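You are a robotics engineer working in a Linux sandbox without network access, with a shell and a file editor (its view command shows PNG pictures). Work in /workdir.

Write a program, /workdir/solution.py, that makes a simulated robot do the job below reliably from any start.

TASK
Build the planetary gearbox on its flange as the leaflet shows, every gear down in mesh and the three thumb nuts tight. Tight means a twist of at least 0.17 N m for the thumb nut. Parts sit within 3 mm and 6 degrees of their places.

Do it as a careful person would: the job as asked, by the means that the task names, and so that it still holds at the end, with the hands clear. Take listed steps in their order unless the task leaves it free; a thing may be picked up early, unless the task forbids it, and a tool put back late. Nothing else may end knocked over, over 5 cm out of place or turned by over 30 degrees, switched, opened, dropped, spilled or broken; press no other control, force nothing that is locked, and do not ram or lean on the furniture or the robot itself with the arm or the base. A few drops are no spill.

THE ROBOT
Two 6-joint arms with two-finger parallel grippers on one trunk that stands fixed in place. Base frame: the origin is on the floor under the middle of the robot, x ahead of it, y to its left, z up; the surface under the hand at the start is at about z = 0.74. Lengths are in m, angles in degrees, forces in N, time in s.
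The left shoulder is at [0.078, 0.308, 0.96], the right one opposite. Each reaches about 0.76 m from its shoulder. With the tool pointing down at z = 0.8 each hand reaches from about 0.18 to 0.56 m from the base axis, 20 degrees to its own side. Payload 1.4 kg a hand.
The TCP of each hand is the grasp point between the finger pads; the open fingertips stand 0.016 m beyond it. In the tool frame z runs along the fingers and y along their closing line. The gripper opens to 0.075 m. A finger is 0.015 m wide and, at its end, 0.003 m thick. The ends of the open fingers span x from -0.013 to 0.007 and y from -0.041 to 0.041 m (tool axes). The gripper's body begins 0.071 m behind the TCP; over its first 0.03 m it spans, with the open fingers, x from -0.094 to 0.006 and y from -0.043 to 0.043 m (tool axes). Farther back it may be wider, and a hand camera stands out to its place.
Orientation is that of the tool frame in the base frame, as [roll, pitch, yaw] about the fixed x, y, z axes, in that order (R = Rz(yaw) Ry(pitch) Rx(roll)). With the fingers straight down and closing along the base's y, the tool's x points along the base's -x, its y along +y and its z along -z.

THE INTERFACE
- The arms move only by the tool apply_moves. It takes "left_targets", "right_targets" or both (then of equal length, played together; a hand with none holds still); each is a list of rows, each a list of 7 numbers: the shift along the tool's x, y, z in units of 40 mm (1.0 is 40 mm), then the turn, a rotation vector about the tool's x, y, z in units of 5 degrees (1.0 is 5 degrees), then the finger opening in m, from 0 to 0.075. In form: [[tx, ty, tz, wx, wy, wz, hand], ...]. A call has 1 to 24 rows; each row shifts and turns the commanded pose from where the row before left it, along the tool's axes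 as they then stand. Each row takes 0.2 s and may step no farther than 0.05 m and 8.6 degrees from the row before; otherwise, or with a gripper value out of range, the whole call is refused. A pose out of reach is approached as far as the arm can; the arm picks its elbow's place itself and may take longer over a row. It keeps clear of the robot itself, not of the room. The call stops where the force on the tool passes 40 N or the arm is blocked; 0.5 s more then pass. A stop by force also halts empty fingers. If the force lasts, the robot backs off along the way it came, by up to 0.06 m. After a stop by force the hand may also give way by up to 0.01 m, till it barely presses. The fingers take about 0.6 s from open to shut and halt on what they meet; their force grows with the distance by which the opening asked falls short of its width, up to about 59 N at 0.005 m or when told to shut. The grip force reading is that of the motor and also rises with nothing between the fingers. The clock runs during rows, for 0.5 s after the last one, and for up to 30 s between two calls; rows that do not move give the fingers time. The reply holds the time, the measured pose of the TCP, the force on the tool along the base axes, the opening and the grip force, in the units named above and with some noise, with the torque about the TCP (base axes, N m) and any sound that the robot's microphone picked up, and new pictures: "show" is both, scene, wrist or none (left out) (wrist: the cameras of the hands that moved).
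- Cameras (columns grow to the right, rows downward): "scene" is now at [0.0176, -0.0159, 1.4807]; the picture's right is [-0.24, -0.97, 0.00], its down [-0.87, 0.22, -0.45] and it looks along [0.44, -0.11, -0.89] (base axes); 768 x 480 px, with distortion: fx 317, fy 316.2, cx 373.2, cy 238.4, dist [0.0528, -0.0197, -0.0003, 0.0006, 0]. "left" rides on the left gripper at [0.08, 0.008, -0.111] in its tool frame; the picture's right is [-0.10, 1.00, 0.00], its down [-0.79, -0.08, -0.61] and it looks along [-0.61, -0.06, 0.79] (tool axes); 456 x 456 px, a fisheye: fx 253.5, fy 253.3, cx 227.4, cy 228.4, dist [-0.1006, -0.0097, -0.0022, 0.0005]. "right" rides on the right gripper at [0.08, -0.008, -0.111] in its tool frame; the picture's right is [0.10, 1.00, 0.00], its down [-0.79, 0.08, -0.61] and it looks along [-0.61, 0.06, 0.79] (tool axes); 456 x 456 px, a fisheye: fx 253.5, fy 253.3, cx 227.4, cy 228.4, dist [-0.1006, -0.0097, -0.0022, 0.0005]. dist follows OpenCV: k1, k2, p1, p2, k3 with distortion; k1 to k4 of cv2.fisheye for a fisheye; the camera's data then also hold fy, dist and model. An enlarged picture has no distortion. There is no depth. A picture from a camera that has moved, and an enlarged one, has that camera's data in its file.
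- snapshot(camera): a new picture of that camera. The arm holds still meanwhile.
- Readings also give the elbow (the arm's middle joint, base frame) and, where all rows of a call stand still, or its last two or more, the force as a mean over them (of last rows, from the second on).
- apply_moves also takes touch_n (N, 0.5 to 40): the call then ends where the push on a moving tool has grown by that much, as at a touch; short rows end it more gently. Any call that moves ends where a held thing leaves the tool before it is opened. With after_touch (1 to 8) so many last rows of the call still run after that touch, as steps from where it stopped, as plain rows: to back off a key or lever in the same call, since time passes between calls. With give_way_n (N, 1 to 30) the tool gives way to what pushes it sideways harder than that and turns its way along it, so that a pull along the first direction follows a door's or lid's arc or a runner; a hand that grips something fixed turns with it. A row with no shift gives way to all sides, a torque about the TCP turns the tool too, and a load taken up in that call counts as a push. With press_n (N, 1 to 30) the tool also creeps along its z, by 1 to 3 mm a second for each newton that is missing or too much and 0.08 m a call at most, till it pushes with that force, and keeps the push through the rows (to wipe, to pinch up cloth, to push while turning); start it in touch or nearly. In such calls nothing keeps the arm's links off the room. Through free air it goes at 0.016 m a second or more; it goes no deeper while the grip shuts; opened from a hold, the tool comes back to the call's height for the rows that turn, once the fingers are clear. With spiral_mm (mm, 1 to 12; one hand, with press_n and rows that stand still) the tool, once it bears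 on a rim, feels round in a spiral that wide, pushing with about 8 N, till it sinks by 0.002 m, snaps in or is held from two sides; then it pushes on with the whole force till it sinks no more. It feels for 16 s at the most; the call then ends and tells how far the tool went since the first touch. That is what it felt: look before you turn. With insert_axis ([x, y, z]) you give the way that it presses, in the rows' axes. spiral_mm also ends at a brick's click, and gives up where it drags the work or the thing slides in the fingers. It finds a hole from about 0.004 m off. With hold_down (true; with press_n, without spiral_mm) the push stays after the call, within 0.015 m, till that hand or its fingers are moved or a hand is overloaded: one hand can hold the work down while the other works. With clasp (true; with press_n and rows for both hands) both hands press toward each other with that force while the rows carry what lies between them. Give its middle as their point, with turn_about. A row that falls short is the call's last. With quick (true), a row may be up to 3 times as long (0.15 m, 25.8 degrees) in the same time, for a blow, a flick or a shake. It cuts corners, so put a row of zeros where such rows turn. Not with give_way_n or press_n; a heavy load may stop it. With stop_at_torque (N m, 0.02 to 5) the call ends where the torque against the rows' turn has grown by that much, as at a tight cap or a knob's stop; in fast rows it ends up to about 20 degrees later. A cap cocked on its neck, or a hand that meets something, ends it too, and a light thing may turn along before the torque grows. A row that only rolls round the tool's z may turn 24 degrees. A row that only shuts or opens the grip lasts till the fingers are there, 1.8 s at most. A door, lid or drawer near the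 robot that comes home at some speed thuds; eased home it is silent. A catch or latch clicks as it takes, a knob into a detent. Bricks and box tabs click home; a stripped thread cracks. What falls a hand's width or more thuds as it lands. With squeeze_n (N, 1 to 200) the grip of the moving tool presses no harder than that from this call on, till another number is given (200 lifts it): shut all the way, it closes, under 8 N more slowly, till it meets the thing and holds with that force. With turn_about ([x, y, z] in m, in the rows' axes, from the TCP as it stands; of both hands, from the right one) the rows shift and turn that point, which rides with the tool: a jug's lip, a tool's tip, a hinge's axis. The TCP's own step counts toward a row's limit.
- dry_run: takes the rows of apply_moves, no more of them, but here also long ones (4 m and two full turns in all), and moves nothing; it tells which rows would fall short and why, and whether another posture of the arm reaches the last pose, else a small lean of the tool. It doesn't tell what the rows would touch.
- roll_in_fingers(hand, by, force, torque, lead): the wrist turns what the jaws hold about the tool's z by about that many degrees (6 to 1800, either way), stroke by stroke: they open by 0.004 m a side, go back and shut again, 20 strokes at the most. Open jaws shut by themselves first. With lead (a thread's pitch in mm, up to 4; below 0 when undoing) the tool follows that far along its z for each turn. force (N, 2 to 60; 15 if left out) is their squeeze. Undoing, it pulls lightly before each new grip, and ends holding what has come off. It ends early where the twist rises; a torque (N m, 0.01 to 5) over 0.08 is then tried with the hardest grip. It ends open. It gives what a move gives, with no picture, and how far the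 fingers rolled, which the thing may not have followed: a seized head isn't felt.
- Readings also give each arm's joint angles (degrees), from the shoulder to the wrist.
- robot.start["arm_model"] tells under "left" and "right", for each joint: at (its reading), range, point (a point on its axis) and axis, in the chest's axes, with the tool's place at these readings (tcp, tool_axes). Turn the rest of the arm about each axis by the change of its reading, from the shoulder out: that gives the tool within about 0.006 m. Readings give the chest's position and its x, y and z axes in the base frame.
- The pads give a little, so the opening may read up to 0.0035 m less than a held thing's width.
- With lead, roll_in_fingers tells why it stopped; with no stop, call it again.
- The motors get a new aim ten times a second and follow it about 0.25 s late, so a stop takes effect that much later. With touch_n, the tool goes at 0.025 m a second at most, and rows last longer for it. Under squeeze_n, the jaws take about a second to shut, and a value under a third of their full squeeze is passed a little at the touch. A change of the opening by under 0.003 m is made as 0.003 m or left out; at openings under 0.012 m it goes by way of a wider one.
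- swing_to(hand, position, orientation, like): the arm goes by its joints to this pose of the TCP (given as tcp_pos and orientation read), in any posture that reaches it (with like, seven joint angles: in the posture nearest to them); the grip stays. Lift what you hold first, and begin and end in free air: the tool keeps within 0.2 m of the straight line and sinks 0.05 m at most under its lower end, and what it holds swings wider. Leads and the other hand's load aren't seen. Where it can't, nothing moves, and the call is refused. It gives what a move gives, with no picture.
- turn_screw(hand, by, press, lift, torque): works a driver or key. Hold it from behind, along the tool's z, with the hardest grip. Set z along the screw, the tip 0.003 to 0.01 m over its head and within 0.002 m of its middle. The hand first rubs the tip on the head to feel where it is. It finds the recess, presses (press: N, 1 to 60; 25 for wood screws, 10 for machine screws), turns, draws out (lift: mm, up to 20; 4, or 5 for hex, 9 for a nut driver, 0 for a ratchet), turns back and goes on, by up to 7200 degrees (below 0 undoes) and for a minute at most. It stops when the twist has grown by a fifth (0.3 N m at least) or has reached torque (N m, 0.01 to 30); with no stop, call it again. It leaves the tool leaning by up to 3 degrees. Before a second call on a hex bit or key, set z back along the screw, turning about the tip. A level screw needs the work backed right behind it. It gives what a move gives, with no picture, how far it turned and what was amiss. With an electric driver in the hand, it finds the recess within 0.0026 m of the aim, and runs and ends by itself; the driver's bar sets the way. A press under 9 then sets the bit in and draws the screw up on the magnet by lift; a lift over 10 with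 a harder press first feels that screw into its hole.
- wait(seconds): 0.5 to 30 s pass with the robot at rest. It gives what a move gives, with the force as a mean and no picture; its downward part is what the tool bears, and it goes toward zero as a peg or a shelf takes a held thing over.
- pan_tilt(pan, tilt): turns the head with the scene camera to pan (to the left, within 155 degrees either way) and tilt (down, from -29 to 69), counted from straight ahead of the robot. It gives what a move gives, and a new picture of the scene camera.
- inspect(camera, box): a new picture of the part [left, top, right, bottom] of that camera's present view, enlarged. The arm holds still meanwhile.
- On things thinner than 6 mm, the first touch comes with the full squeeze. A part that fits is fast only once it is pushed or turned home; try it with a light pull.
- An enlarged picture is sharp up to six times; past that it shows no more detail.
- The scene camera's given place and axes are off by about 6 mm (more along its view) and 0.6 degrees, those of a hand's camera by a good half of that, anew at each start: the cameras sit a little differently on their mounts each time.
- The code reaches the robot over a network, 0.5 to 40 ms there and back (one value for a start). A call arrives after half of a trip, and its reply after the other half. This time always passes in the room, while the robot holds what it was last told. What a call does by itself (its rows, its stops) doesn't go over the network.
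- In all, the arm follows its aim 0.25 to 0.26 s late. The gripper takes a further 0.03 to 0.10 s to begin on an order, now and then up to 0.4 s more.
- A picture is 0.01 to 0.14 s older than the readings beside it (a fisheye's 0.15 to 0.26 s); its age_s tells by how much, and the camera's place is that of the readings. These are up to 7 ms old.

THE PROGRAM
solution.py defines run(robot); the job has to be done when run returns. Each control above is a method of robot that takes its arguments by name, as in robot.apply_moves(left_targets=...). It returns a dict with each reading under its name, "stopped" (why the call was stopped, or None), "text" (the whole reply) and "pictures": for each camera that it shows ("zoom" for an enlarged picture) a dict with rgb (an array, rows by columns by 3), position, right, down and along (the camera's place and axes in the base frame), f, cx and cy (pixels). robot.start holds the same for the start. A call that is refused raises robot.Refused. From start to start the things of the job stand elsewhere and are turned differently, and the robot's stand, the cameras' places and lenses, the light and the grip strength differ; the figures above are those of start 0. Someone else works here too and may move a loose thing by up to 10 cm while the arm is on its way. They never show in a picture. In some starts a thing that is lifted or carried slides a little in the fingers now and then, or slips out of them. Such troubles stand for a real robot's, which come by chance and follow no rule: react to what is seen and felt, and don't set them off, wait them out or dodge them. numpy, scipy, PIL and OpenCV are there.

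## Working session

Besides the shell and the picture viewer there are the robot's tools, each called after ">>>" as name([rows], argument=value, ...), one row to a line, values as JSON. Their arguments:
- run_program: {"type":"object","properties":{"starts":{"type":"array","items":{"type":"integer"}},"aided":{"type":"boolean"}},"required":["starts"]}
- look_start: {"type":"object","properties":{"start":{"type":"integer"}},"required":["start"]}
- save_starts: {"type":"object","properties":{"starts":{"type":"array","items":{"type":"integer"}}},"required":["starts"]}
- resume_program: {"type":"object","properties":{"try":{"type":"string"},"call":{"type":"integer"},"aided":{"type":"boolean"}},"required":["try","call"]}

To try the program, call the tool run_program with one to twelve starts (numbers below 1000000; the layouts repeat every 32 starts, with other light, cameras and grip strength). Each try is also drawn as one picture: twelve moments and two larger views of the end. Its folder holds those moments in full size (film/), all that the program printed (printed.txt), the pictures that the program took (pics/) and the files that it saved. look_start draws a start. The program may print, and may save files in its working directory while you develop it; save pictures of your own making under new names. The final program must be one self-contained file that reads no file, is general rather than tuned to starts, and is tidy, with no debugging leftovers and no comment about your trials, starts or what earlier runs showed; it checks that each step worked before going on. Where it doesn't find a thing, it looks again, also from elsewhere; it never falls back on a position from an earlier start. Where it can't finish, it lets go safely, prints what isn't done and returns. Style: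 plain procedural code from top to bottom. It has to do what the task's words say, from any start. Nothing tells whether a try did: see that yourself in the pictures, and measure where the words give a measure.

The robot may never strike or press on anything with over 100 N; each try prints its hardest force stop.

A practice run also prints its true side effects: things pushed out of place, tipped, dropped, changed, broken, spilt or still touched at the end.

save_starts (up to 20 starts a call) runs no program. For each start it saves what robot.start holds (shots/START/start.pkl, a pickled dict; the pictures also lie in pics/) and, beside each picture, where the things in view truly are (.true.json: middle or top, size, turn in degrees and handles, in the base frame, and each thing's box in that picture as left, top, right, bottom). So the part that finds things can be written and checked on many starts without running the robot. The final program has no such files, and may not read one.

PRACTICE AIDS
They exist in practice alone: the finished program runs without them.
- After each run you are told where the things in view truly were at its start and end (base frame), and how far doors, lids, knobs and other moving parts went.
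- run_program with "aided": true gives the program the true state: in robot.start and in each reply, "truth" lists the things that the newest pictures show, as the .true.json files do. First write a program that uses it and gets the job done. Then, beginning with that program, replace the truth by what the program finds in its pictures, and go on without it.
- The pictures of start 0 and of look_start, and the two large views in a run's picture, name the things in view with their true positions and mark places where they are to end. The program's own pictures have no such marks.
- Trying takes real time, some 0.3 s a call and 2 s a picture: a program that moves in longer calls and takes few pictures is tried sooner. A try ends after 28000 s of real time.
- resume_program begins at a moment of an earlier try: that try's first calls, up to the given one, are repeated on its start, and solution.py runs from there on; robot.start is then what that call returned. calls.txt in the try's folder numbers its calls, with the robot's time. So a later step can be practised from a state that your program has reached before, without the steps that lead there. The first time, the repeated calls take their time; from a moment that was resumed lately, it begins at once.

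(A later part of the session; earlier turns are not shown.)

```bash
cd /workdir && cat src/00_head.py src/05_dbg.py src/10_geom.py src/20_arm.py
```

```text
"""Builds the planetary gearbox of the leaflet on its flange."""
import functools

import cv2
import numpy as np
from scipy.spatial import ConvexHull
from scipy.spatial.transform import Rotation
#DBGFILE
import pickle, time, traceback
LOG = []
TXT = []
CUR = {"tag": "", "pic": 0, "truth": None}


def trace(*a):
    t = max([x.get("t", 0) for x in arms.values()] + [0])
    TXT.append("%6.1f p%-3d " % (t, CUR["pic"]) + " ".join(
        np.array2string(x, precision=2, suppress_small=True, max_line_width=300) if isinstance(x, np.ndarray)
        else "%.2f" % x if isinstance(x, float) else str(x) for x in a))


def trace_move(arm, piece, reply):
    LOG.append(dict(kind="move", tag=CUR["tag"], hand=arm["hand"], t=reply["t"], path=np.array(piece), q=arm["q"].copy(), width=arm["width"], grip=arm["grip"],
                    force=arm["force"], moment=arm["moment"], stopped=reply["stopped"]))
    extra = [k for k in reply if "sound" in k or "heard" in k]
    if reply["stopped"] or extra:
        trace("STOP/SOUND", arm["hand"], reply["stopped"], [(k, reply[k]) for k in extra])


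def trace_picture(camera, reply, **more):
    CUR["pic"] += 1
    CUR["truth"] = reply.get("truth")
    LOG.append(dict(kind="pic", tag=CUR["tag"], camera=camera, n=CUR["pic"], truth=reply.get("truth"),
                    q={h: a["q"].copy() for h, a in arms.items()}, aim={h: a["aim"].copy() for h, a in arms.items()}, errors={h: a["errors"].copy() for h, a in arms.items()}, mount={h: a["mount"] for h, a in arms.items()}, tool={h: tool_now(a) for h, a in arms.items()}, width={h: a["width"] for h, a in arms.items()}, **more))


def trace_end(robot):
    pickle.dump(dict(log=LOG, start={k: v for k, v in robot.start.items()}), open("log.pkl", "wb"))
    open("log.txt", "w").write("\n".join(TXT) + "\n")


SC = np.array([1, 1, 1, np.pi / 180, np.pi / 180, np.pi / 180])


def trace_fit(view, group, T, others, support, note=""):
    P, D = visible_edges(view, group, T, others)
    kinds = lambda items: [s.get("kind") for s, *_ in items]
    LOG.append(dict(kind="fit", tag=CUR["tag"], n=view.get("number"), pixels=project(view, apply(T, P)).astype(np.float32), support=support, note=note, T=T, pose=view["pose"],
                    group=list(zip(kinds(group), [p for _, p in group])), others=list(zip(kinds(others), [p for _, p in others])),
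                    blockers=list(zip(kinds(view["blockers"]), [b[1] for b in view["blockers"]]))))


class Counting:
    def __init__(self, robot):
        self.robot, self.calls, self.start, self.Refused = robot, 0, robot.start, robot.Refused

    def __getattr__(self, name):
        def call(**options):
            self.calls += 1
            return getattr(self.robot, name)(**options)
        return call


def checkpoint(robot):
    state = dict(arms={h: {k: v for k, v in a.items() if k != "robot"} for h, a in arms.items()}, things=things, scene=scene, work=work)
    for a in state["arms"].values():
        a["lens"] = dict(a["lens"], image=np.zeros((456, 456, 0)))
    pickle.dump(state, open("state_%04d.pkl" % robot.calls, "wb"))
    trace("CHECKPOINT", robot.calls, "built", len(stack()))
    trace_end(robot)


def restore(robot, blob):
    import base64, zlib
    state = pickle.loads(zlib.decompress(base64.b64decode(blob)))
    arms.update({h: dict(a, robot=robot) for h, a in state["arms"].items()})
    things[:] = state["things"]
    scene.update(state["scene"])
    work.update(state["work"])


# ---------------------------------------------------------------- geometry (mm and radians)

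DEG = np.pi / 180
UP = np.array([0.0, 0.0, 1.0])


def turn(vector):
    return cv2.Rodrigues(np.asarray(vector, float))[0]


def turn_vector(R):
    return Rotation.from_matrix(R).as_rotvec()


def frame(p=(0, 0, 0), R=np.eye(3)):
    T = np.eye(4)
    T[:3, :3], T[:3, 3] = R, p
    return T


def upright(x=0.0, y=0.0, z=0.0, yaw=0.0):
    return frame((x, y, z), turn((0, 0, yaw)))


def inverse(T):
    return frame(-T[:3, :3].T @ T[:3, 3], T[:3, :3].T)


def apply(T, P):
    return np.asarray(P, float) @ T[:3, :3].T + T[:3, 3]


def shifted(T, d):
    return frame(T[:3, 3] + d, T[:3, :3])


def nudged(T, d):
    """T shifted by d[:3] and turned about its own origin by d[3:], both in the outer frame's axes."""
    return frame(T[:3, 3] + d[:3], turn(d[3:]) @ T[:3, :3])


def difference(A, B):
    """The nudge that takes B to A."""
    return np.r_[A[:3, 3] - B[:3, 3], turn_vector(A[:3, :3] @ B[:3, :3].T)]


def yaw_of(T):
    return np.arctan2(T[1, 0] - T[0, 1], T[0, 0] + T[1, 1])


def tilt_of(T):
    return np.arccos(np.clip(T[2, 2], -1, 1))


def wrap(angle, period=2 * np.pi):
    return (angle + period / 2) % period - period / 2


def polar(radius, angle, z=0.0):
    return np.array([radius * np.cos(angle), radius * np.sin(angle), z])


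def norm(v):
    return np.linalg.norm(v, axis=-1)


def unit(v):
    return v / np.maximum(norm(v), 1e-12)[..., None]


# ---------------------------------------------------------------- the arms: where they are

HANDS = ("left", "right")
JOINTS = [0, 1, 3, 4, 5, 6]
POINTING_DOWN = np.diag([-1.0, 1.0, -1.0])
OPEN = 75.0
TABLE = 740.0
# The share of a motor's lag behind its aim by which the link in turn lags behind the motor's reading.
GIVE = np.array([0.3, 0.05, 0.04, 0.09, 0.14, 0.12])
# How far an aim must lead each joint to overcome its friction, upward and downward.
PLAY = np.array([[0.45, 1.2, 0.85, 0.85, 0.72, 0.8], [-0.45, -1.45, -1.2, -0.72, -0.72, -0.8]]) * DEG
# What each arm learns from its pictures: six joint offsets, five sags, a shift of its foot, and a landmark's x, y, yaw.
USUAL_ERRORS = np.r_[np.zeros(6), np.array([0.2, 0.9, 0.2, 1.4, 1.2]) * DEG, np.zeros(6)]
ERROR_SPREAD = np.r_[np.array([1.2, 1.5, 1.5, 2, 2, 2, 0.4, 0.5, 0.5, 0.7, 0.7]) * DEG, 8, 8, 1.5, 3, 3, 5 * DEG]
arms = {}


def set_up_arm(robot, hand):
    start = robot.start
    model = start["arm_model"][hand]
    chest = np.array(start["chest position"]) * 1000
    tool = frame(np.array(model["tcp"]) * 1000 + chest, Rotation.from_matrix(np.array(model["tool_axes"]).T).as_matrix())
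    arm = {"hand": hand, "side": 1 if hand == "left" else -1, "robot": robot, "tool": tool, "sent": tool,
           "at": np.array(model["at"])[JOINTS] * DEG, "limits": np.array(model["range"])[JOINTS] * DEG,
           "points": np.array(model["point"])[JOINTS] * 1000 + chest, "axes": unit(np.array(model["axis"])[JOINTS]),
           "grip": OPEN, "lens": make_view(start["pictures"][hand]), "play": PLAY.copy(), "held": None, "parked": False,
           "errors": USUAL_ERRORS.copy(), "doubt": np.diag(ERROR_SPREAD ** 2), "landmark": None}
    arm["aim"] = arm["at"].copy()
    arm["mount"] = arm["given mount"] = inverse(tool) @ arm["lens"]["given"]
    arms[hand] = arm
    take_readings(arm, start)


def chain(arm, q):
    """The tool's pose at the joint angles q, with each joint's point and axis."""
    R, p, points, axes = np.eye(3), np.zeros(3), [], []
    for point, axis, angle in zip(arm["points"], arm["axes"], q - arm["at"]):
        points.append(R @ point + p)
        axes.append(R @ axis)
        R = R @ turn(axis * angle)
        p = points[-1] - R @ point
    return frame(p, R) @ arm["tool"], np.array(points), np.array(axes)


def read_pose(arm, q):
    return chain(arm, q)[0]


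def jacobian(arm, q, p=None):
    """How a frame at p (the TCP if left out) that rides with the tool moves with each joint."""
    T, points, axes = chain(arm, q)
    return np.vstack([np.cross(axes, (T[:3, 3] if p is None else p) - points).T, axes.T])


def error_terms(arm, q):
    """How each offset and each sag bends the joints at q."""
    T, points, axes = chain(arm, q)
    hand, loaded = apply(T, [-30, 0, -110]), [1, 1, 2, 3, 4]
    terms = np.eye(6, 11)
    terms[loaded, range(6, 11)] = np.cross(np.array([hand, points[2], hand, hand, hand]) - points[loaded], axes[loaded])[:, 2] / 300
    return terms


def true_pose(arm, q):
    return shifted(read_pose(arm, q + error_terms(arm, q) @ arm["errors"][:11]), arm["errors"][11:14])


def tool_now(arm):
    return true_pose(arm, arm["now"])


def joints_for(arm, T, q):
    """Joint readings near q at which the tool truly is at T, or None where it can't get there with room to spare."""
    scale = np.array([1, 1, 1, 200, 200, 200.0])
    for _ in range(25):
        miss = difference(T, true_pose(arm, q)) * scale
        if norm(miss) < 0.03:
            return q if within_limits(arm, q) else None
        J = jacobian(arm, q) * scale[:, None]
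        step = np.linalg.solve(J.T @ J + 20 * np.eye(6), J.T @ miss)
        q = q + step * min(1, 0.5 / np.abs(step).max())
    return None


def reachable(arm, T):
    """As joints_for, from the posture that the arm usually has there."""
    way = bearing(arm, T[:3, 3])
    return joints_for(arm, T, np.array([-way, 45 * DEG, 75 * DEG, 50 * DEG, 90 * DEG, wrap(heading_of(T) - way)]))


def within_limits(arm, q, spare=2.5 * DEG):
    return bool((q > arm["limits"][:, 0] + spare).all() and (q < arm["limits"][:, 1] - spare).all() and q[2] > 26 * DEG)


def take_readings(arm, reply):
    """The joint readings are rounded coarsely, so they are sharpened with the reading of the tool's pose."""
    hand = arm["hand"]
    q = np.array(reply[hand + "_joint angles"])[JOINTS] * DEG
    T = frame(np.array(reply[hand + "_tcp_pos"]) * 1000, Rotation.from_euler("xyz", reply[hand + "_orientation"], degrees=True).as_matrix())
    weight = np.array([10, 10, 10, 2000, 2000, 2000])
    J = np.vstack([jacobian(arm, q) * weight[:, None], 2000 * np.eye(6)])
    arm["q"] = q + np.linalg.lstsq(J, np.r_[difference(T, read_pose(arm, q)) * weight, np.zeros(6)], rcond=None)[0]
    arm["now"] = arm["q"] - GIVE * (arm["aim"] - arm["q"]).clip(-6 * DEG, 6 * DEG)
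    LOG.append(dict(kind="read", hand=hand, q=q, T=T))  #DBG
    arm["width"] = reply[hand + "_width"] * 1000
    arm["squeeze"] = reply[hand + "_finger_force"]
    arm["force"] = np.array(reply.get(hand + "_mean force", reply[hand + "_wrist_force"]))  #DBG
    arm["moment"] = np.array(reply[hand + "_moment"])  #DBG
    arm["t"] = reply["t"]  #DBG


def tool_pose(p, yaw, lean=0.0):
    """The tool pointing down at p, its camera looking toward yaw, its tips swung forward by lean."""
    return frame(p, turn((0, 0, yaw)) @ turn((0, -lean, 0)) @ POINTING_DOWN)


def heading_of(T):
    return np.arctan2(-T[0, 1], T[1, 1])


def bearing(arm, p):
    return np.arctan2(p[1] - arm["points"][0][1], p[0] - arm["points"][0][0])


def distance_from(arm, p):
    return norm(p[..., :2] - arm["points"][0][:2])


def out_from(arm, radius, angle, z):
    return arm["points"][0] * [1, 1, 0] + polar(radius, angle, z)


# ---------------------------------------------------------------- the arms: moving them against their friction

def send(arm, aims, grip=None, **options):
    """Plays joint aims as rows. Returns why the robot stopped, or None."""
    arm["grip"] = arm["grip"] if grip is None else float(np.clip(grip, 0, OPEN))
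    path = [arm["aim"]]
    for q in aims:
        d, last = difference(read_pose(arm, q), read_pose(arm, path[-1])), path[-1]
        count = int(max(norm(d[:3]) / 45, norm(d[3:]) / (8 * DEG))) + 1
        path += [last + (q - last) * k / count for k in range(1, count + 1)]
    for first in range(1, len(path), 24):
        rows, piece = [], path[first:first + 24]
        for q in piece:
            T = read_pose(arm, q)
            step = inverse(arm["sent"]) @ T
            rows.append([*map(float, step[:3, 3] / 40), *map(float, turn_vector(step[:3, :3]) / (5 * DEG)), arm["grip"] / 1000])
            arm["sent"] = T
        reply = arm["robot"].apply_moves(**{arm["hand"] + "_targets": rows}, **options)
        arm["aim"] = piece[-1].copy()
        take_readings(arm, reply)
        trace_move(arm, piece, reply)  #DBG
        if reply["stopped"]:
            regain_aim(arm)
            return reply["stopped"]
    return None


def regain_aim(arm):
    """After a call that moved the aim by itself, sets it to where the arm stands."""
    arm["aim"] = arm["q"].copy()
    arm["sent"] = read_pose(arm, arm["aim"])
    angles = Rotation.from_matrix(arm["sent"][:3, :3]).as_euler("xyz", degrees=True)
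    reply = arm["robot"].swing_to(hand=arm["hand"], position=(arm["sent"][:3, 3] / 1000).tolist(), orientation=angles.tolist(),
                                  like=np.insert(arm["aim"] / DEG, 2, 0).tolist())
    take_readings(arm, reply)


def resting_aim(arm, q):
    return q + arm["play"].mean(0)


def leading_aim(arm, q, way):
    return q + np.where(way > 0, arm["play"][0], np.where(way < 0, arm["play"][1], arm["play"].mean(0)))


def relax(arm, rows=2, grip=None):
    """Sets the aim to the middle of each joint's play, where the joints neither creep nor push."""
    return send(arm, [resting_aim(arm, arm["now"])] * rows, grip)


def drive(arm, path, grip=None, hold=2, free=True):
    """Follows a path of joint angles, with the aim leading each joint by its play. In free air it learns that play."""
    marks, way, ways = arm["now"].copy(), np.zeros(6), []
    for q in path:
        moved = np.where(way * (q - marks) > 0, way, np.sign(q - marks) * (np.abs(q - marks) > 0.15 * DEG))
        marks, way = np.where(moved != 0, q, marks), np.where(moved != 0, moved, way)
        ways.append(way)
    begin = arm["now"]
    aims = [leading_aim(arm, q, w) for q, w in zip(path, ways[1:] + ways[-1:])]
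    stopped = send(arm, [leading_aim(arm, begin, 0.0 * way) / 2 + leading_aim(arm, begin, ways[0]) / 2] + aims + aims[-1:] * hold, grip)
    if free and hold and not stopped:
        recent = (path[-1] - ([begin] + path)[-min(4, len(path) + 1)]) * way > 0.5 * DEG
        for joint in np.flatnonzero(recent):
            side = int(way[joint] < 0)
            lag = np.clip(arm["aim"][joint] - arm["now"][joint], *np.sort(PLAY[side, joint] * np.array([0.3, 2.0])))
            arm["play"][side, joint] += 0.3 * (lag - arm["play"][side, joint])
    return stopped


def eased(count):
    """Shares of a way that begins and ends gently, for about so many full steps."""
    speeds = np.minimum(np.minimum(np.arange(1, count + 3), np.arange(count + 2, 0, -1)), 3.0)
    return np.cumsum(speeds) / speeds.sum()


def straight_path(arm, A, B, q, step=12.0):
    """Joint angles that take the tool straight from A to B, or None."""
    d, path = difference(B, A), []
    for share in eased(int(max(norm(d[:3]) / step, norm(d[3:]) / (5 * DEG)))):
        q = joints_for(arm, nudged(A, d * share), q)
        if q is None:
            return None
        path.append(q)
    return path


def joint_path(arm, a, b):
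    d = difference(read_pose(arm, b), read_pose(arm, a))
    count = max(norm(d[:3]) / 35, norm(d[3:]) / (6.5 * DEG), np.abs(b - a).max() / (8 * DEG))
    return [a + (b - a) * share for share in eased(int(count))]


def go_straight(arm, T, step=12.0, grip=None, hold=2, free=True):
    """Returns whether the tool could go the whole way."""
    path = straight_path(arm, tool_now(arm), T, arm["now"], step)
    return path is not None and not drive(arm, path, grip, hold, free)


SMALL_STEP_NOISE = np.array([0.1, 0.28, 0.28, 0.1, 0.06, 0.06]) * DEG
CHOICES = [np.array([k >> j & 1 for j in range(6)], bool) for k in range(64)]


def trim_joints(arm, change):
    """Small changes are made by a short kick of the aim, larger ones by a step."""
    kick = (np.abs(change) < 0.45 * DEG) & (SMALL_STEP_NOISE < 0.2 * DEG)
    rest = resting_aim(arm, arm["now"] + change)
    step = leading_aim(arm, arm["now"] + change, change)
    kicked = rest + np.sign(change) * np.array([0.8, 0, 0, 1.1, 0.95, 1.05]) * DEG + change * [1.1, 0, 0, 1.6, 1.8, 1.7]
    steps = [np.where(kick, rest, step)] * (0 if (kick | (change == 0)).all() else 3)
    send(arm, steps + [np.where(kick, kicked, step), rest, rest])


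def settle(arm, T, point, allowed, last_joint=None):
    """Trims the joints till a point of the tool is where T puts it, within the allowed shifts and turns.

    What last_joint would have to do for that is left for later. Returns how many trims it took."""
    for trims in range(8):
        here, there = tool_now(arm) @ frame(point), T @ frame(point)
        miss = difference(there, here) / allowed
        J = jacobian(arm, arm["now"], here[:3, 3]) / allowed[:, None]
        if last_joint is not None:
            across = np.eye(6) - np.outer(unit(J[:, last_joint]), unit(J[:, last_joint]))
            miss, J = across @ miss, across @ J
        options = []
        for chosen in CHOICES:
            if last_joint is None or not chosen[last_joint]:
                change = np.zeros(6)
                change[chosen] = np.linalg.lstsq(J[:, chosen], miss, rcond=None)[0]
                noise = (SMALL_STEP_NOISE + 0.12 * np.abs(change).clip(0, DEG)) * chosen * norm(J.T)
                options.append((norm(miss - J @ change) ** 2 + 0.7 * norm(noise) ** 2, change))
        change = min(options, key=lambda option: option[0])[1]
        if norm(miss) < 1 or not change.any():
            break
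        before = arm["now"]  #DBG
        trim_joints(arm, change)
        LOG.append(dict(kind="trim", want=change, got=arm["now"] - before, hand=arm["hand"], tag=CUR["tag"]))  #DBG
    trace("   settled", trims, miss * allowed / SC)  #DBG
    return trims
```

```bash
cd /workdir && cat src/30_shapes.py src/35_parts.py src/40_fit.py
```

```text
# ---------------------------------------------------------------- shapes: edges to look for, and solids that hide them

def shape():
    return {"points": [], "tangents": [], "walls": [], "tubes": [], "hulls": [], "bulk": []}


def add_circle(s, radius, z, at=(0, 0), span=(0, 2 * np.pi)):
    count = int(np.clip(radius * 7, 24, 150) * (span[1] - span[0]) / (2 * np.pi)) + 1
    a = span[0] + (np.arange(count) + 0.5) / count * (span[1] - span[0])
    s["points"].append(np.c_[at[0] + radius * np.cos(a), at[1] + radius * np.sin(a), np.full(count, z)])
    s["tangents"].append(np.c_[-np.sin(a), np.cos(a), np.zeros(count)])


def add_line(s, corners, pitch=1.2):
    corners = np.array(corners, float)
    for a, b in zip(corners, corners[1:]):
        count = max(1, int(norm(b - a) / pitch))
        s["points"].append(a + np.outer((np.arange(count) + 0.5) / count, b - a))
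        s["tangents"].append(np.tile(unit(b - a), (count, 1)))


def add_tube(s, radius, low, high, at=(0, 0), bore=0.0, wall=True):
    s["tubes"].append((at[0], at[1], bore, radius, low, high))
    if wall:
        s["walls"].append((at[0], at[1], radius, low, high))
        s["bulk"].append((at[0], at[1], radius, low, high))


def add_hull(s, corners):
    planes = np.unique(np.round(ConvexHull(corners).equations, 4), axis=0)
    middle = np.mean(corners, axis=0)
    s["hulls"].append((planes, middle, norm(np.array(corners) - middle).max()))


def finished(s):
    """Joins the edges up, and spreads points over the bulk's walls for keeping clear of it."""
    skin = [[x, y, 0] + polar(radius, a, z) for x, y, radius, low, high in s["bulk"]
            for a in np.linspace(0, 2 * np.pi, max(6, int(radius * 1.5)) if radius else 1, endpoint=False)
            for z in np.linspace(low, high, int(np.ceil((high - low) / 6)) + 1)]
    return dict(s, points=np.vstack(s["points"]), tangents=np.vstack(s["tangents"]), skin=np.array(skin))


def outline(s, eye):
    """Points and tangents of a shape's edges, with the outlines of its round walls as seen from eye."""
    points, tangents = [s["points"]], [s["tangents"]]
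    for x, y, radius, low, high in s["walls"]:
        away = np.hypot(eye[0] - x, eye[1] - y)
        if away > radius * 1.05:
            z = np.arange(low + 0.6, high - 0.4, 1.0 if high - low < 35 else 2.0)
            for side in (-1, 1):
                a = np.arctan2(eye[1] - y, eye[0] - x) + side * np.arccos(radius / away)
                points.append(np.outer(z, UP) + [x, y, 0] + polar(radius, a))
                tangents.append(np.tile(UP, (len(z), 1)))
    return np.vstack(points), np.vstack(tangents)


def within_radius(P, D, x, y, radius):
    """Where the rays P + t D enter and leave an upright cylinder."""
    ox, oy = P[:, 0] - x, P[:, 1] - y
    a = D[:, 0] ** 2 + D[:, 1] ** 2 + 1e-12
    b = ox * D[:, 0] + oy * D[:, 1]
    square = b * b - a * (ox * ox + oy * oy - radius * radius)
    root = np.sqrt(np.maximum(square, 0))
    return (-b - root) / a, (-b + root) / a


def hidden_by(s, P, eye, grow=-0.12):
    """Which of the points P the shape, grown by so much, hides from eye (all in the shape's frame)."""
    D = eye - P
    rise = np.where(np.abs(D[:, 2]) < 1e-9, 1e-9, D[:, 2])
    hidden = np.zeros(len(P), bool)
    for x, y, bore, radius, low, high in s["tubes"]:
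        t0, t1 = (low - grow - P[:, 2]) / rise, (high + grow - P[:, 2]) / rise
        enter, leave = within_radius(P, D, x, y, radius + grow)
        enter = np.maximum(np.maximum(enter, np.minimum(t0, t1)), 0)
        leave = np.minimum(np.minimum(leave, np.maximum(t0, t1)), 1)
        hit = leave > enter
        if bore > 0:
            first, last = within_radius(P, D, x, y, bore - grow)
            hit &= (enter < first) | (leave > last)
        hidden |= hit
    ray = unit(D)
    for planes, middle, size in s["hulls"]:
        to = middle - P
        near = np.flatnonzero(~hidden & ((to * to).sum(1) - (to * ray).sum(1) ** 2 < (size + max(grow, 0)) ** 2))
        if len(near):
            depth = P[near] @ planes[:, :3].T + planes[:, 3] - grow
            rate = D[near] @ planes[:, :3].T
            t = -depth / np.where(np.abs(rate) < 1e-9, 1e-9, rate)
            enter = np.where(rate < 0, t, 0).max(1).clip(0)
            hidden[near] = np.where(rate >= 0, t, 1).min(1).clip(None, 1) > enter
    return hidden


FINGER = np.array([  # height along the tool, back edge, front edge, inner face, outer face
    [16, -2.2, 6.5, 0, 2.4], [11, -8.1, 6.55, 0, 3.56], [6, -12.6, 6.6, 0, 4.37], [0, -17.9, 6.65, 0.07, 5.42],
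    [-8, -25.1, 6.7, 0.57, 6.73], [-14, -30.4, 6.75, 0.92, 8.06], [-24, -39.3, 6.85, 1.5, 12.25],
    [-36, -50, 6.95, 2.17, 17.13], [-52, -72, 7, 3, 24], [-64, -94, 7, 3, 25]])


@functools.lru_cache(maxsize=None)
def gripper_shape(width):
    s = shape()
    for side in (1, -1):
        corners = np.array([[(x, side * (width / 2 + y), z) for x in (back, front) for y in (inner, outer)]
                            for z, back, front, inner, outer in FINGER])
        for k in (0, 2, 3):
            add_line(s, corners[:8, k], 0.8)
        add_line(s, [(5.8, side * (width / 2 + y), 16) for y in (0.5, 2.0)], 0.25)
        for first, last in ((0, 3), (3, 5), (5, 7), (7, 9)):
            add_hull(s, corners[first:last + 1].reshape(-1, 3))
    add_hull(s, [(x, y, z) for x in (-94, 8) for y in (-48, 48) for z in (-62, -100)])
    return finished(s)


# ---------------------------------------------------------------- the parts, each in a frame at the middle of its underside

THIRDS = np.array([0, 120, 240]) * DEG
STUD_RADIUS, STUD_TOP, PIN_RADIUS = 49.0, 103.0, 24.0


def add_disc(s, radius, low, high, bore=0.0):
    add_tube(s, radius, low, high, bore=bore)
    add_circle(s, radius, low)
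    add_circle(s, radius, high)


def add_pin(s, radius, low, high, chamfer, at=(0, 0)):
    add_tube(s, radius, low, high - 1.3 * chamfer, at)
    add_tube(s, radius - chamfer, high - 1.3 * chamfer, high, at, wall=False)
    add_circle(s, radius - chamfer, high, at)
    add_circle(s, radius, low, at)
    s["bulk"].append((at[0], at[1], radius - chamfer, high - 1, high))


def add_gear(s, high, bore=0.0):
    """Twelve teeth with pointed ends."""
    add_tube(s, 9.7, 0, high, bore=bore, wall=False)
    s["bulk"].append((0, 0, 13.5, 0, high))
    flank = [(9.2, -1.65), (11, -1.65), (13.5, -0.4), (13.5, 0.4), (11, 1.65), (9.2, 1.65)]
    end = [(9.2, -0.8), (12.8, 0), (9.2, 0.8)]
    for a in np.arange(12) * 30 * DEG:
        T = upright(yaw=a)
        add_hull(s, apply(T, [(x, y, z) for x, y in flank for z in (2, high - 2)] + [(x, y, z) for x, y in end for z in (0, high)]))
        add_line(s, apply(T, [(9.9, -0.95, high), (13.25, 0, high), (9.9, 0.95, high)]))
        add_line(s, apply(T, [(13.5, 0, 3), (13.5, 0, high - 3)]), 4.0)
        add_circle(s, 9.75, high, span=(a + 7 * DEG, a + 23 * DEG))


def add_lugged_wall(s, high, solid):
    s["walls"].append((0, 0, 44, 0, high))
    s["bulk"].append((0, 0, 44, 0, high))
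    for a in THIRDS:
        at, T = polar(STUD_RADIUS, a), upright(yaw=a)
        for z in (0, high):
            add_circle(s, 8, z, at, (a - 80 * DEG, a + 80 * DEG))
            add_circle(s, 44, z, span=(a + 11.8 * DEG, a + 108.2 * DEG))
            for side in (1, -1):
                add_line(s, apply(T, [(50.4, side * 7.88, z), (43.1, side * 9, z)]))
        add_circle(s, 2.82, high, at)
        s["bulk"].append((at[0], at[1], 8.5, 0, high))
        if solid:
            add_tube(s, 8, 0, high, at, bore=2.8)
            add_hull(s, apply(T, [(x, side * y, z) for x, y in ((43.1, 9), (46.2, 8)) for side in (1, -1) for z in (0, high)]))


def part_shape(kind):
    s = dict(shape(), kind=kind)
    if kind == "flange":
        add_disc(s, 60, 0, 20, bore=14.9)
        add_tube(s, 15, 0, 9.8, bore=10, wall=False)
        for radius, z in ((15.2, 20), (10.05, 9.8)):
            add_circle(s, radius, z)
        for a in THIRDS:
            add_pin(s, 2.5, 20, STUD_TOP, 1.0, polar(STUD_RADIUS, a))
    if kind == "bush":
        add_disc(s, 18.9, 9.6, 17.6, bore=8.3)
        add_tube(s, 14.6, 0, 9.6, bore=8.3)
        add_circle(s, 9.55, 17.6)
        add_circle(s, 14.6, 0.8)
    if kind in ("blue", "orange"):
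        low = 22 if kind == "blue" else 16
        add_disc(s, 28.87, low, low + 8)
        for a in THIRDS:
            add_pin(s, 4, low + 8, low + 24, 1.45, polar(PIN_RADIUS, a))
        add_tube(s, 7.9, 0, low) if kind == "blue" else add_gear(s, low)
    if kind == "ring":
        add_lugged_wall(s, 26, True)
        add_tube(s, 44, 0, 26, bore=38.4, wall=False)
        add_tube(s, 43, 14, 24, bore=35.5, wall=False)
        s["bulk"].append((0, 0, 34.5, 14, 26))
        for a in np.arange(5, 360, 10) * DEG:
            add_line(s, apply(upright(yaw=a), [(38.2, -0.8, 26), (34.8, 0, 26), (38.2, 0.8, 26)]), 1.4)
            add_circle(s, 38.35, 26, span=(a + 2.5 * DEG, a + 7.5 * DEG))
    if kind == "cover":
        add_lugged_wall(s, 15, False)
        add_disc(s, 13, 15, 27, bore=5.4)
        add_circle(s, 5.44, 27)
    if kind in ("planet", "planet's hub"):
        add_circle(s, 5.08, 18)
        add_circle(s, 4.1, 17.05)
    if kind == "planet":
        add_gear(s, 18, 4.1)
    if kind == "planet's hub":
        add_tube(s, 9.7, 0, 18, bore=4.1, wall=False)
        add_circle(s, 9.75, 18)
        s["bulk"].append((0, 0, 13.5, 0, 18))
    if kind == "red":
        add_gear(s, 18)
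        add_pin(s, 4.9, 18, 48, 1.6)
    if kind == "nut":
        add_disc(s, 11.8, 3.8, 12.8, bore=2.8)
        add_tube(s, 7.45, 0, 3.8)
        add_circle(s, 2.8, 12.8)
        add_circle(s, 7.45, 0)
    if kind == "holder":
        corners = np.array([polar(20 * 2 ** 0.5, a * DEG) for a in range(45, 406, 90)])
        for scale, z in ((1, 0), (1, 27), (0.4, 27)):
            add_line(s, corners * scale + z * UP)
        for corner in corners[:4]:
            add_line(s, [corner, corner + 27 * UP])
            s["bulk"].append((corner[0] * 0.7, corner[1] * 0.7, 8, 0, 27))
        add_hull(s, np.vstack([corners, corners + 27 * UP]))
        s["bulk"].append((0, 0, 20, 0, 27))
    if kind == "leaflet":
        add_line(s, [(0, 210, 1), (0, -210, 1), (148.5, -210, 257), (148.5, 210, 257), (0, 210, 1)], 5.0)
        s["bulk"] += [(148.5 * (1 + side * share), y, 0, 257 * (1 - share), 257 * (1 - share))
                      for y in np.linspace(-210, 210, 36) for share in np.linspace(0, 1, 25) for side in (-1, 1) if side < 0 or abs(y) > 200]
    return finished(s)


COUNT = {"flange": 1, "bush": 1, "blue": 1, "orange": 1, "ring": 2, "planet": 6, "red": 1, "cover": 1, "nut": 3, "holder": 1, "leaflet": 1}
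# The turn after which a part looks the same again; round ones have none.
PERIOD = {"flange": 120, "blue": 120, "orange": 120, "ring": 120, "cover": 120, "planet": 30, "red": 30, "holder": 90}
SHAPES = {kind: part_shape(kind) for kind in COUNT}
HUB = part_shape("planet's hub")
SIZE = {kind: norm(s["skin"][:, :2]).max() for kind, s in SHAPES.items()}
HEIGHT = {kind: s["skin"][:, 2].max() for kind, s in SHAPES.items()}
things = []


def add_thing(kind, T):
    things.append({"kind": kind, "T": T, "where": "table"})
    return things[-1]


def the(kind, where=None):
    return [thing for thing in things if thing["kind"] == kind and where in (None, thing["where"])]


def stack():
    return [thing for thing in things if thing["where"] == "stack"]


def middle_of(thing):
    return apply(thing["T"], UP * HEIGHT[thing["kind"]] / 2)


def fixed_on(thing):
    return [member for member in stack() if thing["kind"] == "flange" and member["kind"] in ("bush", "ring", "cover")]


def group_of(thing):
    """A thing's shape, for the flange also those of what is fixed on it, each with its place in the thing's frame."""
    return [(SHAPES[member["kind"]], inverse(thing["T"]) @ member["T"]) for member in [thing] + fixed_on(thing)]


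def move_thing(thing, T):
    for member in stack() if thing["kind"] == "flange" else []:
        member["T"] = T @ inverse(thing["T"]) @ member["T"]
    thing["T"] = T


def neighbours(thing):
    """The shapes and poses of what may hide a thing."""
    return [(SHAPES[other["kind"]], other["T"]) for other in things
            if other["where"] != "hand" and norm(other["T"][:2, 3] - thing["T"][:2, 3]) < 130
            and not any(other is own for own in [thing] + fixed_on(thing))]


# ---------------------------------------------------------------- fitting shapes to the edges in pictures

def project(view, P):
    """Pixels of points given in the frame in which view["pose"] is the camera's pose."""
    C = (P - view["pose"][:3, 3]) @ view["pose"][:3, :3]
    depth = np.maximum(C[..., 2], 1e-6)
    x, y = C[..., 0] / depth, C[..., 1] / depth
    d = view["dist"]
    if view["model"] == "fisheye":
        r = np.hypot(C[..., 0], C[..., 1]) + 1e-9
        a = np.arctan2(r, C[..., 2])
        scale = a * (1 + d[0] * a ** 2 + d[1] * a ** 4 + d[2] * a ** 6 + d[3] * a ** 8) / r
        scale = np.where(a < 1.3, scale, 1e3)
        x, y = C[..., 0] * scale, C[..., 1] * scale
    elif view["model"] == "radial":
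        r2 = np.minimum(x * x + y * y, 2.5)
        k = 1 + d[0] * r2 + d[1] * r2 ** 2 + d[4] * r2 ** 3
        x, y = x * k + 2 * d[2] * x * y + d[3] * (r2 + 2 * x * x), y * k + d[2] * (r2 + 2 * y * y) + 2 * d[3] * x * y
    return np.stack([view["f"] * x + view["cx"], view["fy"] * y + view["cy"]], -1)


def make_view(picture, pose=None):
    axes = Rotation.from_matrix(np.array([picture["right"], picture["down"], picture["along"]]).T).as_matrix()
    given = frame(np.array(picture["position"]) * 1000, axes)
    image = np.asarray(picture["rgb"], np.float32)
    fine = np.abs(cv2.Sobel(cv2.GaussianBlur(image, (0, 0), 0.9), cv2.CV_32F, 1, 0, ksize=1)) / 2
    return {"given": given, "pose": given if pose is None else pose, "image": image, "f": picture["f"],
            "fy": picture.get("fy", picture["f"]), "cx": picture["cx"], "cy": picture["cy"],
            "model": picture.get("model"), "dist": picture.get("dist"), "blockers": [],
            "noise": max(0.35, float(np.percentile(norm(fine), 35)))}


def in_picture(view, pixels, margin=3):
    rows, columns = view["image"].shape[:2]
    return ((pixels[..., 0] > margin) & (pixels[..., 0] < columns - 1 - margin)
            & (pixels[..., 1] > margin) & (pixels[..., 1] < rows - 1 - margin))


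def sample(image, pixels):
    grid = np.ascontiguousarray(pixels.reshape(-1, pixels.shape[-2], 2), np.float32)
    values = cv2.remap(image, grid, None, cv2.INTER_LINEAR, borderMode=cv2.BORDER_REPLICATE)
    return values.reshape(pixels.shape[:-1] + image.shape[2:])


def seen(view, P, bodies):
    """Which points are in the picture and hidden neither by the bodies nor by the view's own blockers."""
    eye = view["pose"][:3, 3]
    free = in_picture(view, project(view, P))
    for s, T, grow in [(s, T, -0.12) for s, T in bodies] + view["blockers"]:
        back = inverse(T)
        free[free] = ~hidden_by(s, apply(back, P[free]), apply(back, eye), grow)
    return free


def visible_edges(view, group, T, others=()):
    """The edges that a view shows of a rigid group of (shape, place in T), in the frame of T."""
    points, tangents = [], []
    for s, place in group:
        P, D = outline(s, apply(inverse(T @ place), view["pose"][:3, 3]))
        points.append(apply(place, P))
        tangents.append(D @ place[:3, :3].T)
    P, D = np.vstack(points), np.vstack(tangents)
    free = seen(view, apply(T, P), [(s, T @ place) for s, place in group] + list(others))
    return P[free], D[free]


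def pixels_and_normals(view, T, P, D):
    pixels = project(view, apply(T, P))
    along = unit(project(view, apply(T, P + 0.05 * D)) - pixels)
    return pixels, along[:, ::-1] * [1, -1]


def scale_at(view, p):
    """Pixels per mm."""
    return view["f"] / norm(p - view["pose"][:3, 3])


def find_edges(view, pixels, normals, reach):
    """For each model point, the offset along its normal of the likeliest edge, and that edge's strength (0 to 1)."""
    half = int(np.ceil(reach)) + 3
    steps = np.arange(-half, half + 1.0)
    line = pixels[:, None] + steps[:, None] * normals[:, None]
    sideways = (normals[:, ::-1] * [1, -1])[:, None]
    profile = sum(sample(view["image"], line + k * sideways) for k in (-2, -1, 0, 1, 2)) / 5
    slope = norm((profile[:, 3:-1] - profile[:, 1:-3]) * 0.3 + (profile[:, 4:] - profile[:, :-4]) * 0.1)
    before, here, after = slope[:, :-2], slope[:, 1:-1], slope[:, 2:]
    offset = steps[3:-3] + 0.5 * (before - after) / np.minimum(before - 2 * here + after, -1e-6)
    excess = np.maximum(here - 1.2 * view["noise"], 0)
    strength = excess / (excess + 2.0 + view["noise"]) * ((here >= before) & (here > after))
    best = (strength * np.exp(-0.5 * (offset / (0.7 * reach)) ** 2)).argmax(1)
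    rows = np.arange(len(pixels))
    return offset[rows, best].clip(-half, half), strength[rows, best]


def covariance(spread):
    return spread if np.ndim(spread) == 2 else np.diag(np.square(spread, dtype=float))


def refine(views, group, T, prior, spread, others=(), reach=1.5, slack=1e-5):
    """Pulls the pose T of a group onto the edges in the views, held by a prior pose with the given spread.

    Its size may be off by the share slack. Returns the pose, the share of its edges that are confirmed, and the pose's covariance."""
    stiffness = np.diag(np.r_[np.zeros(6), slack ** -2])
    stiffness[:6, :6] = np.linalg.inv(covariance(spread))
    support = 0.0
    for stage, fraction in enumerate((1, 1, 0.7, 0.5, 0.35, 0.25, 0.15, 0.1, 0.1)):
        if stage % 4 == 0:
            edges = [visible_edges(view, group, T, others) for view in views]
        rows, misses, strengths, widths = [], [], [], []
        for view, (P, D) in zip(views, edges):
            if len(P) == 0:
                continue
            pixels, normals = pixels_and_normals(view, T, P, D)
            width = max(2.0, reach * fraction * scale_at(view, T[:3, 3]))
            miss, strength = find_edges(view, pixels, normals, width)
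            rows.append(np.stack([((project(view, apply(nudged(T, d[:6]), P * (1 + d[6]))) - pixels) * normals).sum(1) / d.sum()
                                  for d in np.diag([0.01] * 3 + [1e-4] * 4)], 1))
            misses.append(miss)
            strengths.append(strength)
            widths.append(np.full(len(P), width))
        if sum(map(len, misses)) < 12:
            return T, 0.0, covariance(spread)
        J, miss, strength, width = map(np.concatenate, (rows, misses, strengths, widths))
        step = np.zeros(7)
        for _ in range(4):
            weight = strength / (1 + ((miss - J @ step) / (0.3 * width)) ** 2) ** 2 / (0.9 * width) ** 2
            H = J.T @ (J * weight[:, None]) + stiffness
            step = np.linalg.solve(H, J.T @ (weight * miss) + stiffness[:, :6] @ difference(prior, T))
        T = nudged(T, step[:6])
        support = np.mean(np.minimum(2 * strength, 1) * np.exp(-0.5 * ((miss - J @ step) / 0.9) ** 2))
    return T, float(support), np.linalg.inv(H)[:6, :6]


def edge_maps(view, blur):
    """For eight directions, how much each pixel looks like an edge across that direction, widened by blur pixels."""
    key = ("maps", round(blur))
    if key not in view:
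        smooth = cv2.GaussianBlur(view["image"], (0, 0), 1.0)
        gx, gy = (cv2.Sobel(smooth, cv2.CV_32F, dx, 1 - dx) / 8 for dx in (1, 0))
        xx, xy, yy = (cv2.GaussianBlur((a * b).sum(2), (0, 0), 0.8) for a, b in ((gx, gx), (gx, gy), (gy, gy)))
        maps = []
        for a in np.arange(8) * np.pi / 8:
            across = (xx + yy + np.cos(2 * a) * (xx - yy)) / 2 + np.sin(2 * a) * xy
            edge = np.sqrt(across.clip(0)) - 1.6 * np.sqrt((xx + yy - across).clip(0)) - 0.5 * view["noise"]
            edge = (edge.clip(0) / (edge.clip(0) + 1.5 + view["noise"])).astype(np.float32)
            if key[1] >= 1:
                edge = cv2.dilate(edge, cv2.getStructuringElement(cv2.MORPH_ELLIPSE, (2 * (key[1] // 2) + 1,) * 2))
                edge = cv2.GaussianBlur(edge, (0, 0), 0.5 * key[1])
            maps.append(edge)
        view[key] = np.array(maps)
    return view[key]


def sweep(views, group, poses, shifts, step, others=()):
    """Scores of the group at each of the poses, moved by each of the shifts."""
    scores = np.zeros((len(poses), len(shifts)))
    for i, U in enumerate(poses):
        count = 0
        for view in views:
            P, D = visible_edges(view, group, U, others)
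            if len(P) == 0:
                continue
            pick = np.linspace(0, len(P) - 1, min(len(P), 260)).astype(int)
            normals = pixels_and_normals(view, U, P[pick], D[pick])[1]
            way = np.round(np.arctan2(normals[:, 1], normals[:, 0]) / (np.pi / 8)).astype(int) % 8
            maps = edge_maps(view, 0.6 * step * scale_at(view, U[:3, 3]))
            for first in range(0, len(shifts), 200):
                pixels = project(view, apply(U, P[pick]) + shifts[first:first + 200, None])
                inside = in_picture(view, pixels, 0)
                pixels = (pixels * inside[..., None] + 0.5).astype(int)
                scores[i, first:first + 200] += (maps[way, pixels[..., 1], pixels[..., 0]] * inside).mean(1) * len(P)
            count += len(P)
        scores[i] /= max(count, 30)
    return scores


def disc_of_shifts(radius, step, heights=(0,)):
    line = np.arange(-np.ceil(radius / step), np.ceil(radius / step) + 1) * step
    grid = np.stack(np.meshgrid(line, line, np.array(heights, float)), -1).reshape(-1, 3)
    return grid[norm(grid[:, :2]) <= radius + 0.01]


def spun(T, reach, step):
    """T turned about its own axis, up to reach either way."""
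    count = int(reach / step + 0.5)
    return [T @ upright(yaw=k * reach / max(count, 1)) for k in range(-count, count + 1)]


def search(views, group, poses, shifts, step, spread, others=(), tries=3):
    """Sweeps round the poses, refines the best few distinct candidates and returns the best fit."""
    scores = sweep(views, group, poses, shifts, step, others)
    fits = []
    for _ in range(tries):
        i, j = np.unravel_index(scores.argmax(), scores.shape)
        if scores[i, j] <= 0:
            break
        start = shifted(poses[i], shifts[j])
        prior = shifted(start, [0, 0, -shifts[j][2]])
        fits.append(refine(views, group, start, prior, spread, others, reach=max(1.0, 1.2 * step)))
        scores[max(0, i - 1):i + 2, norm(shifts - shifts[j]) < 2.3 * step] = 0
    return max(fits, key=lambda fit: fit[1]) if fits else (poses[0], 0.0, covariance(spread))
```

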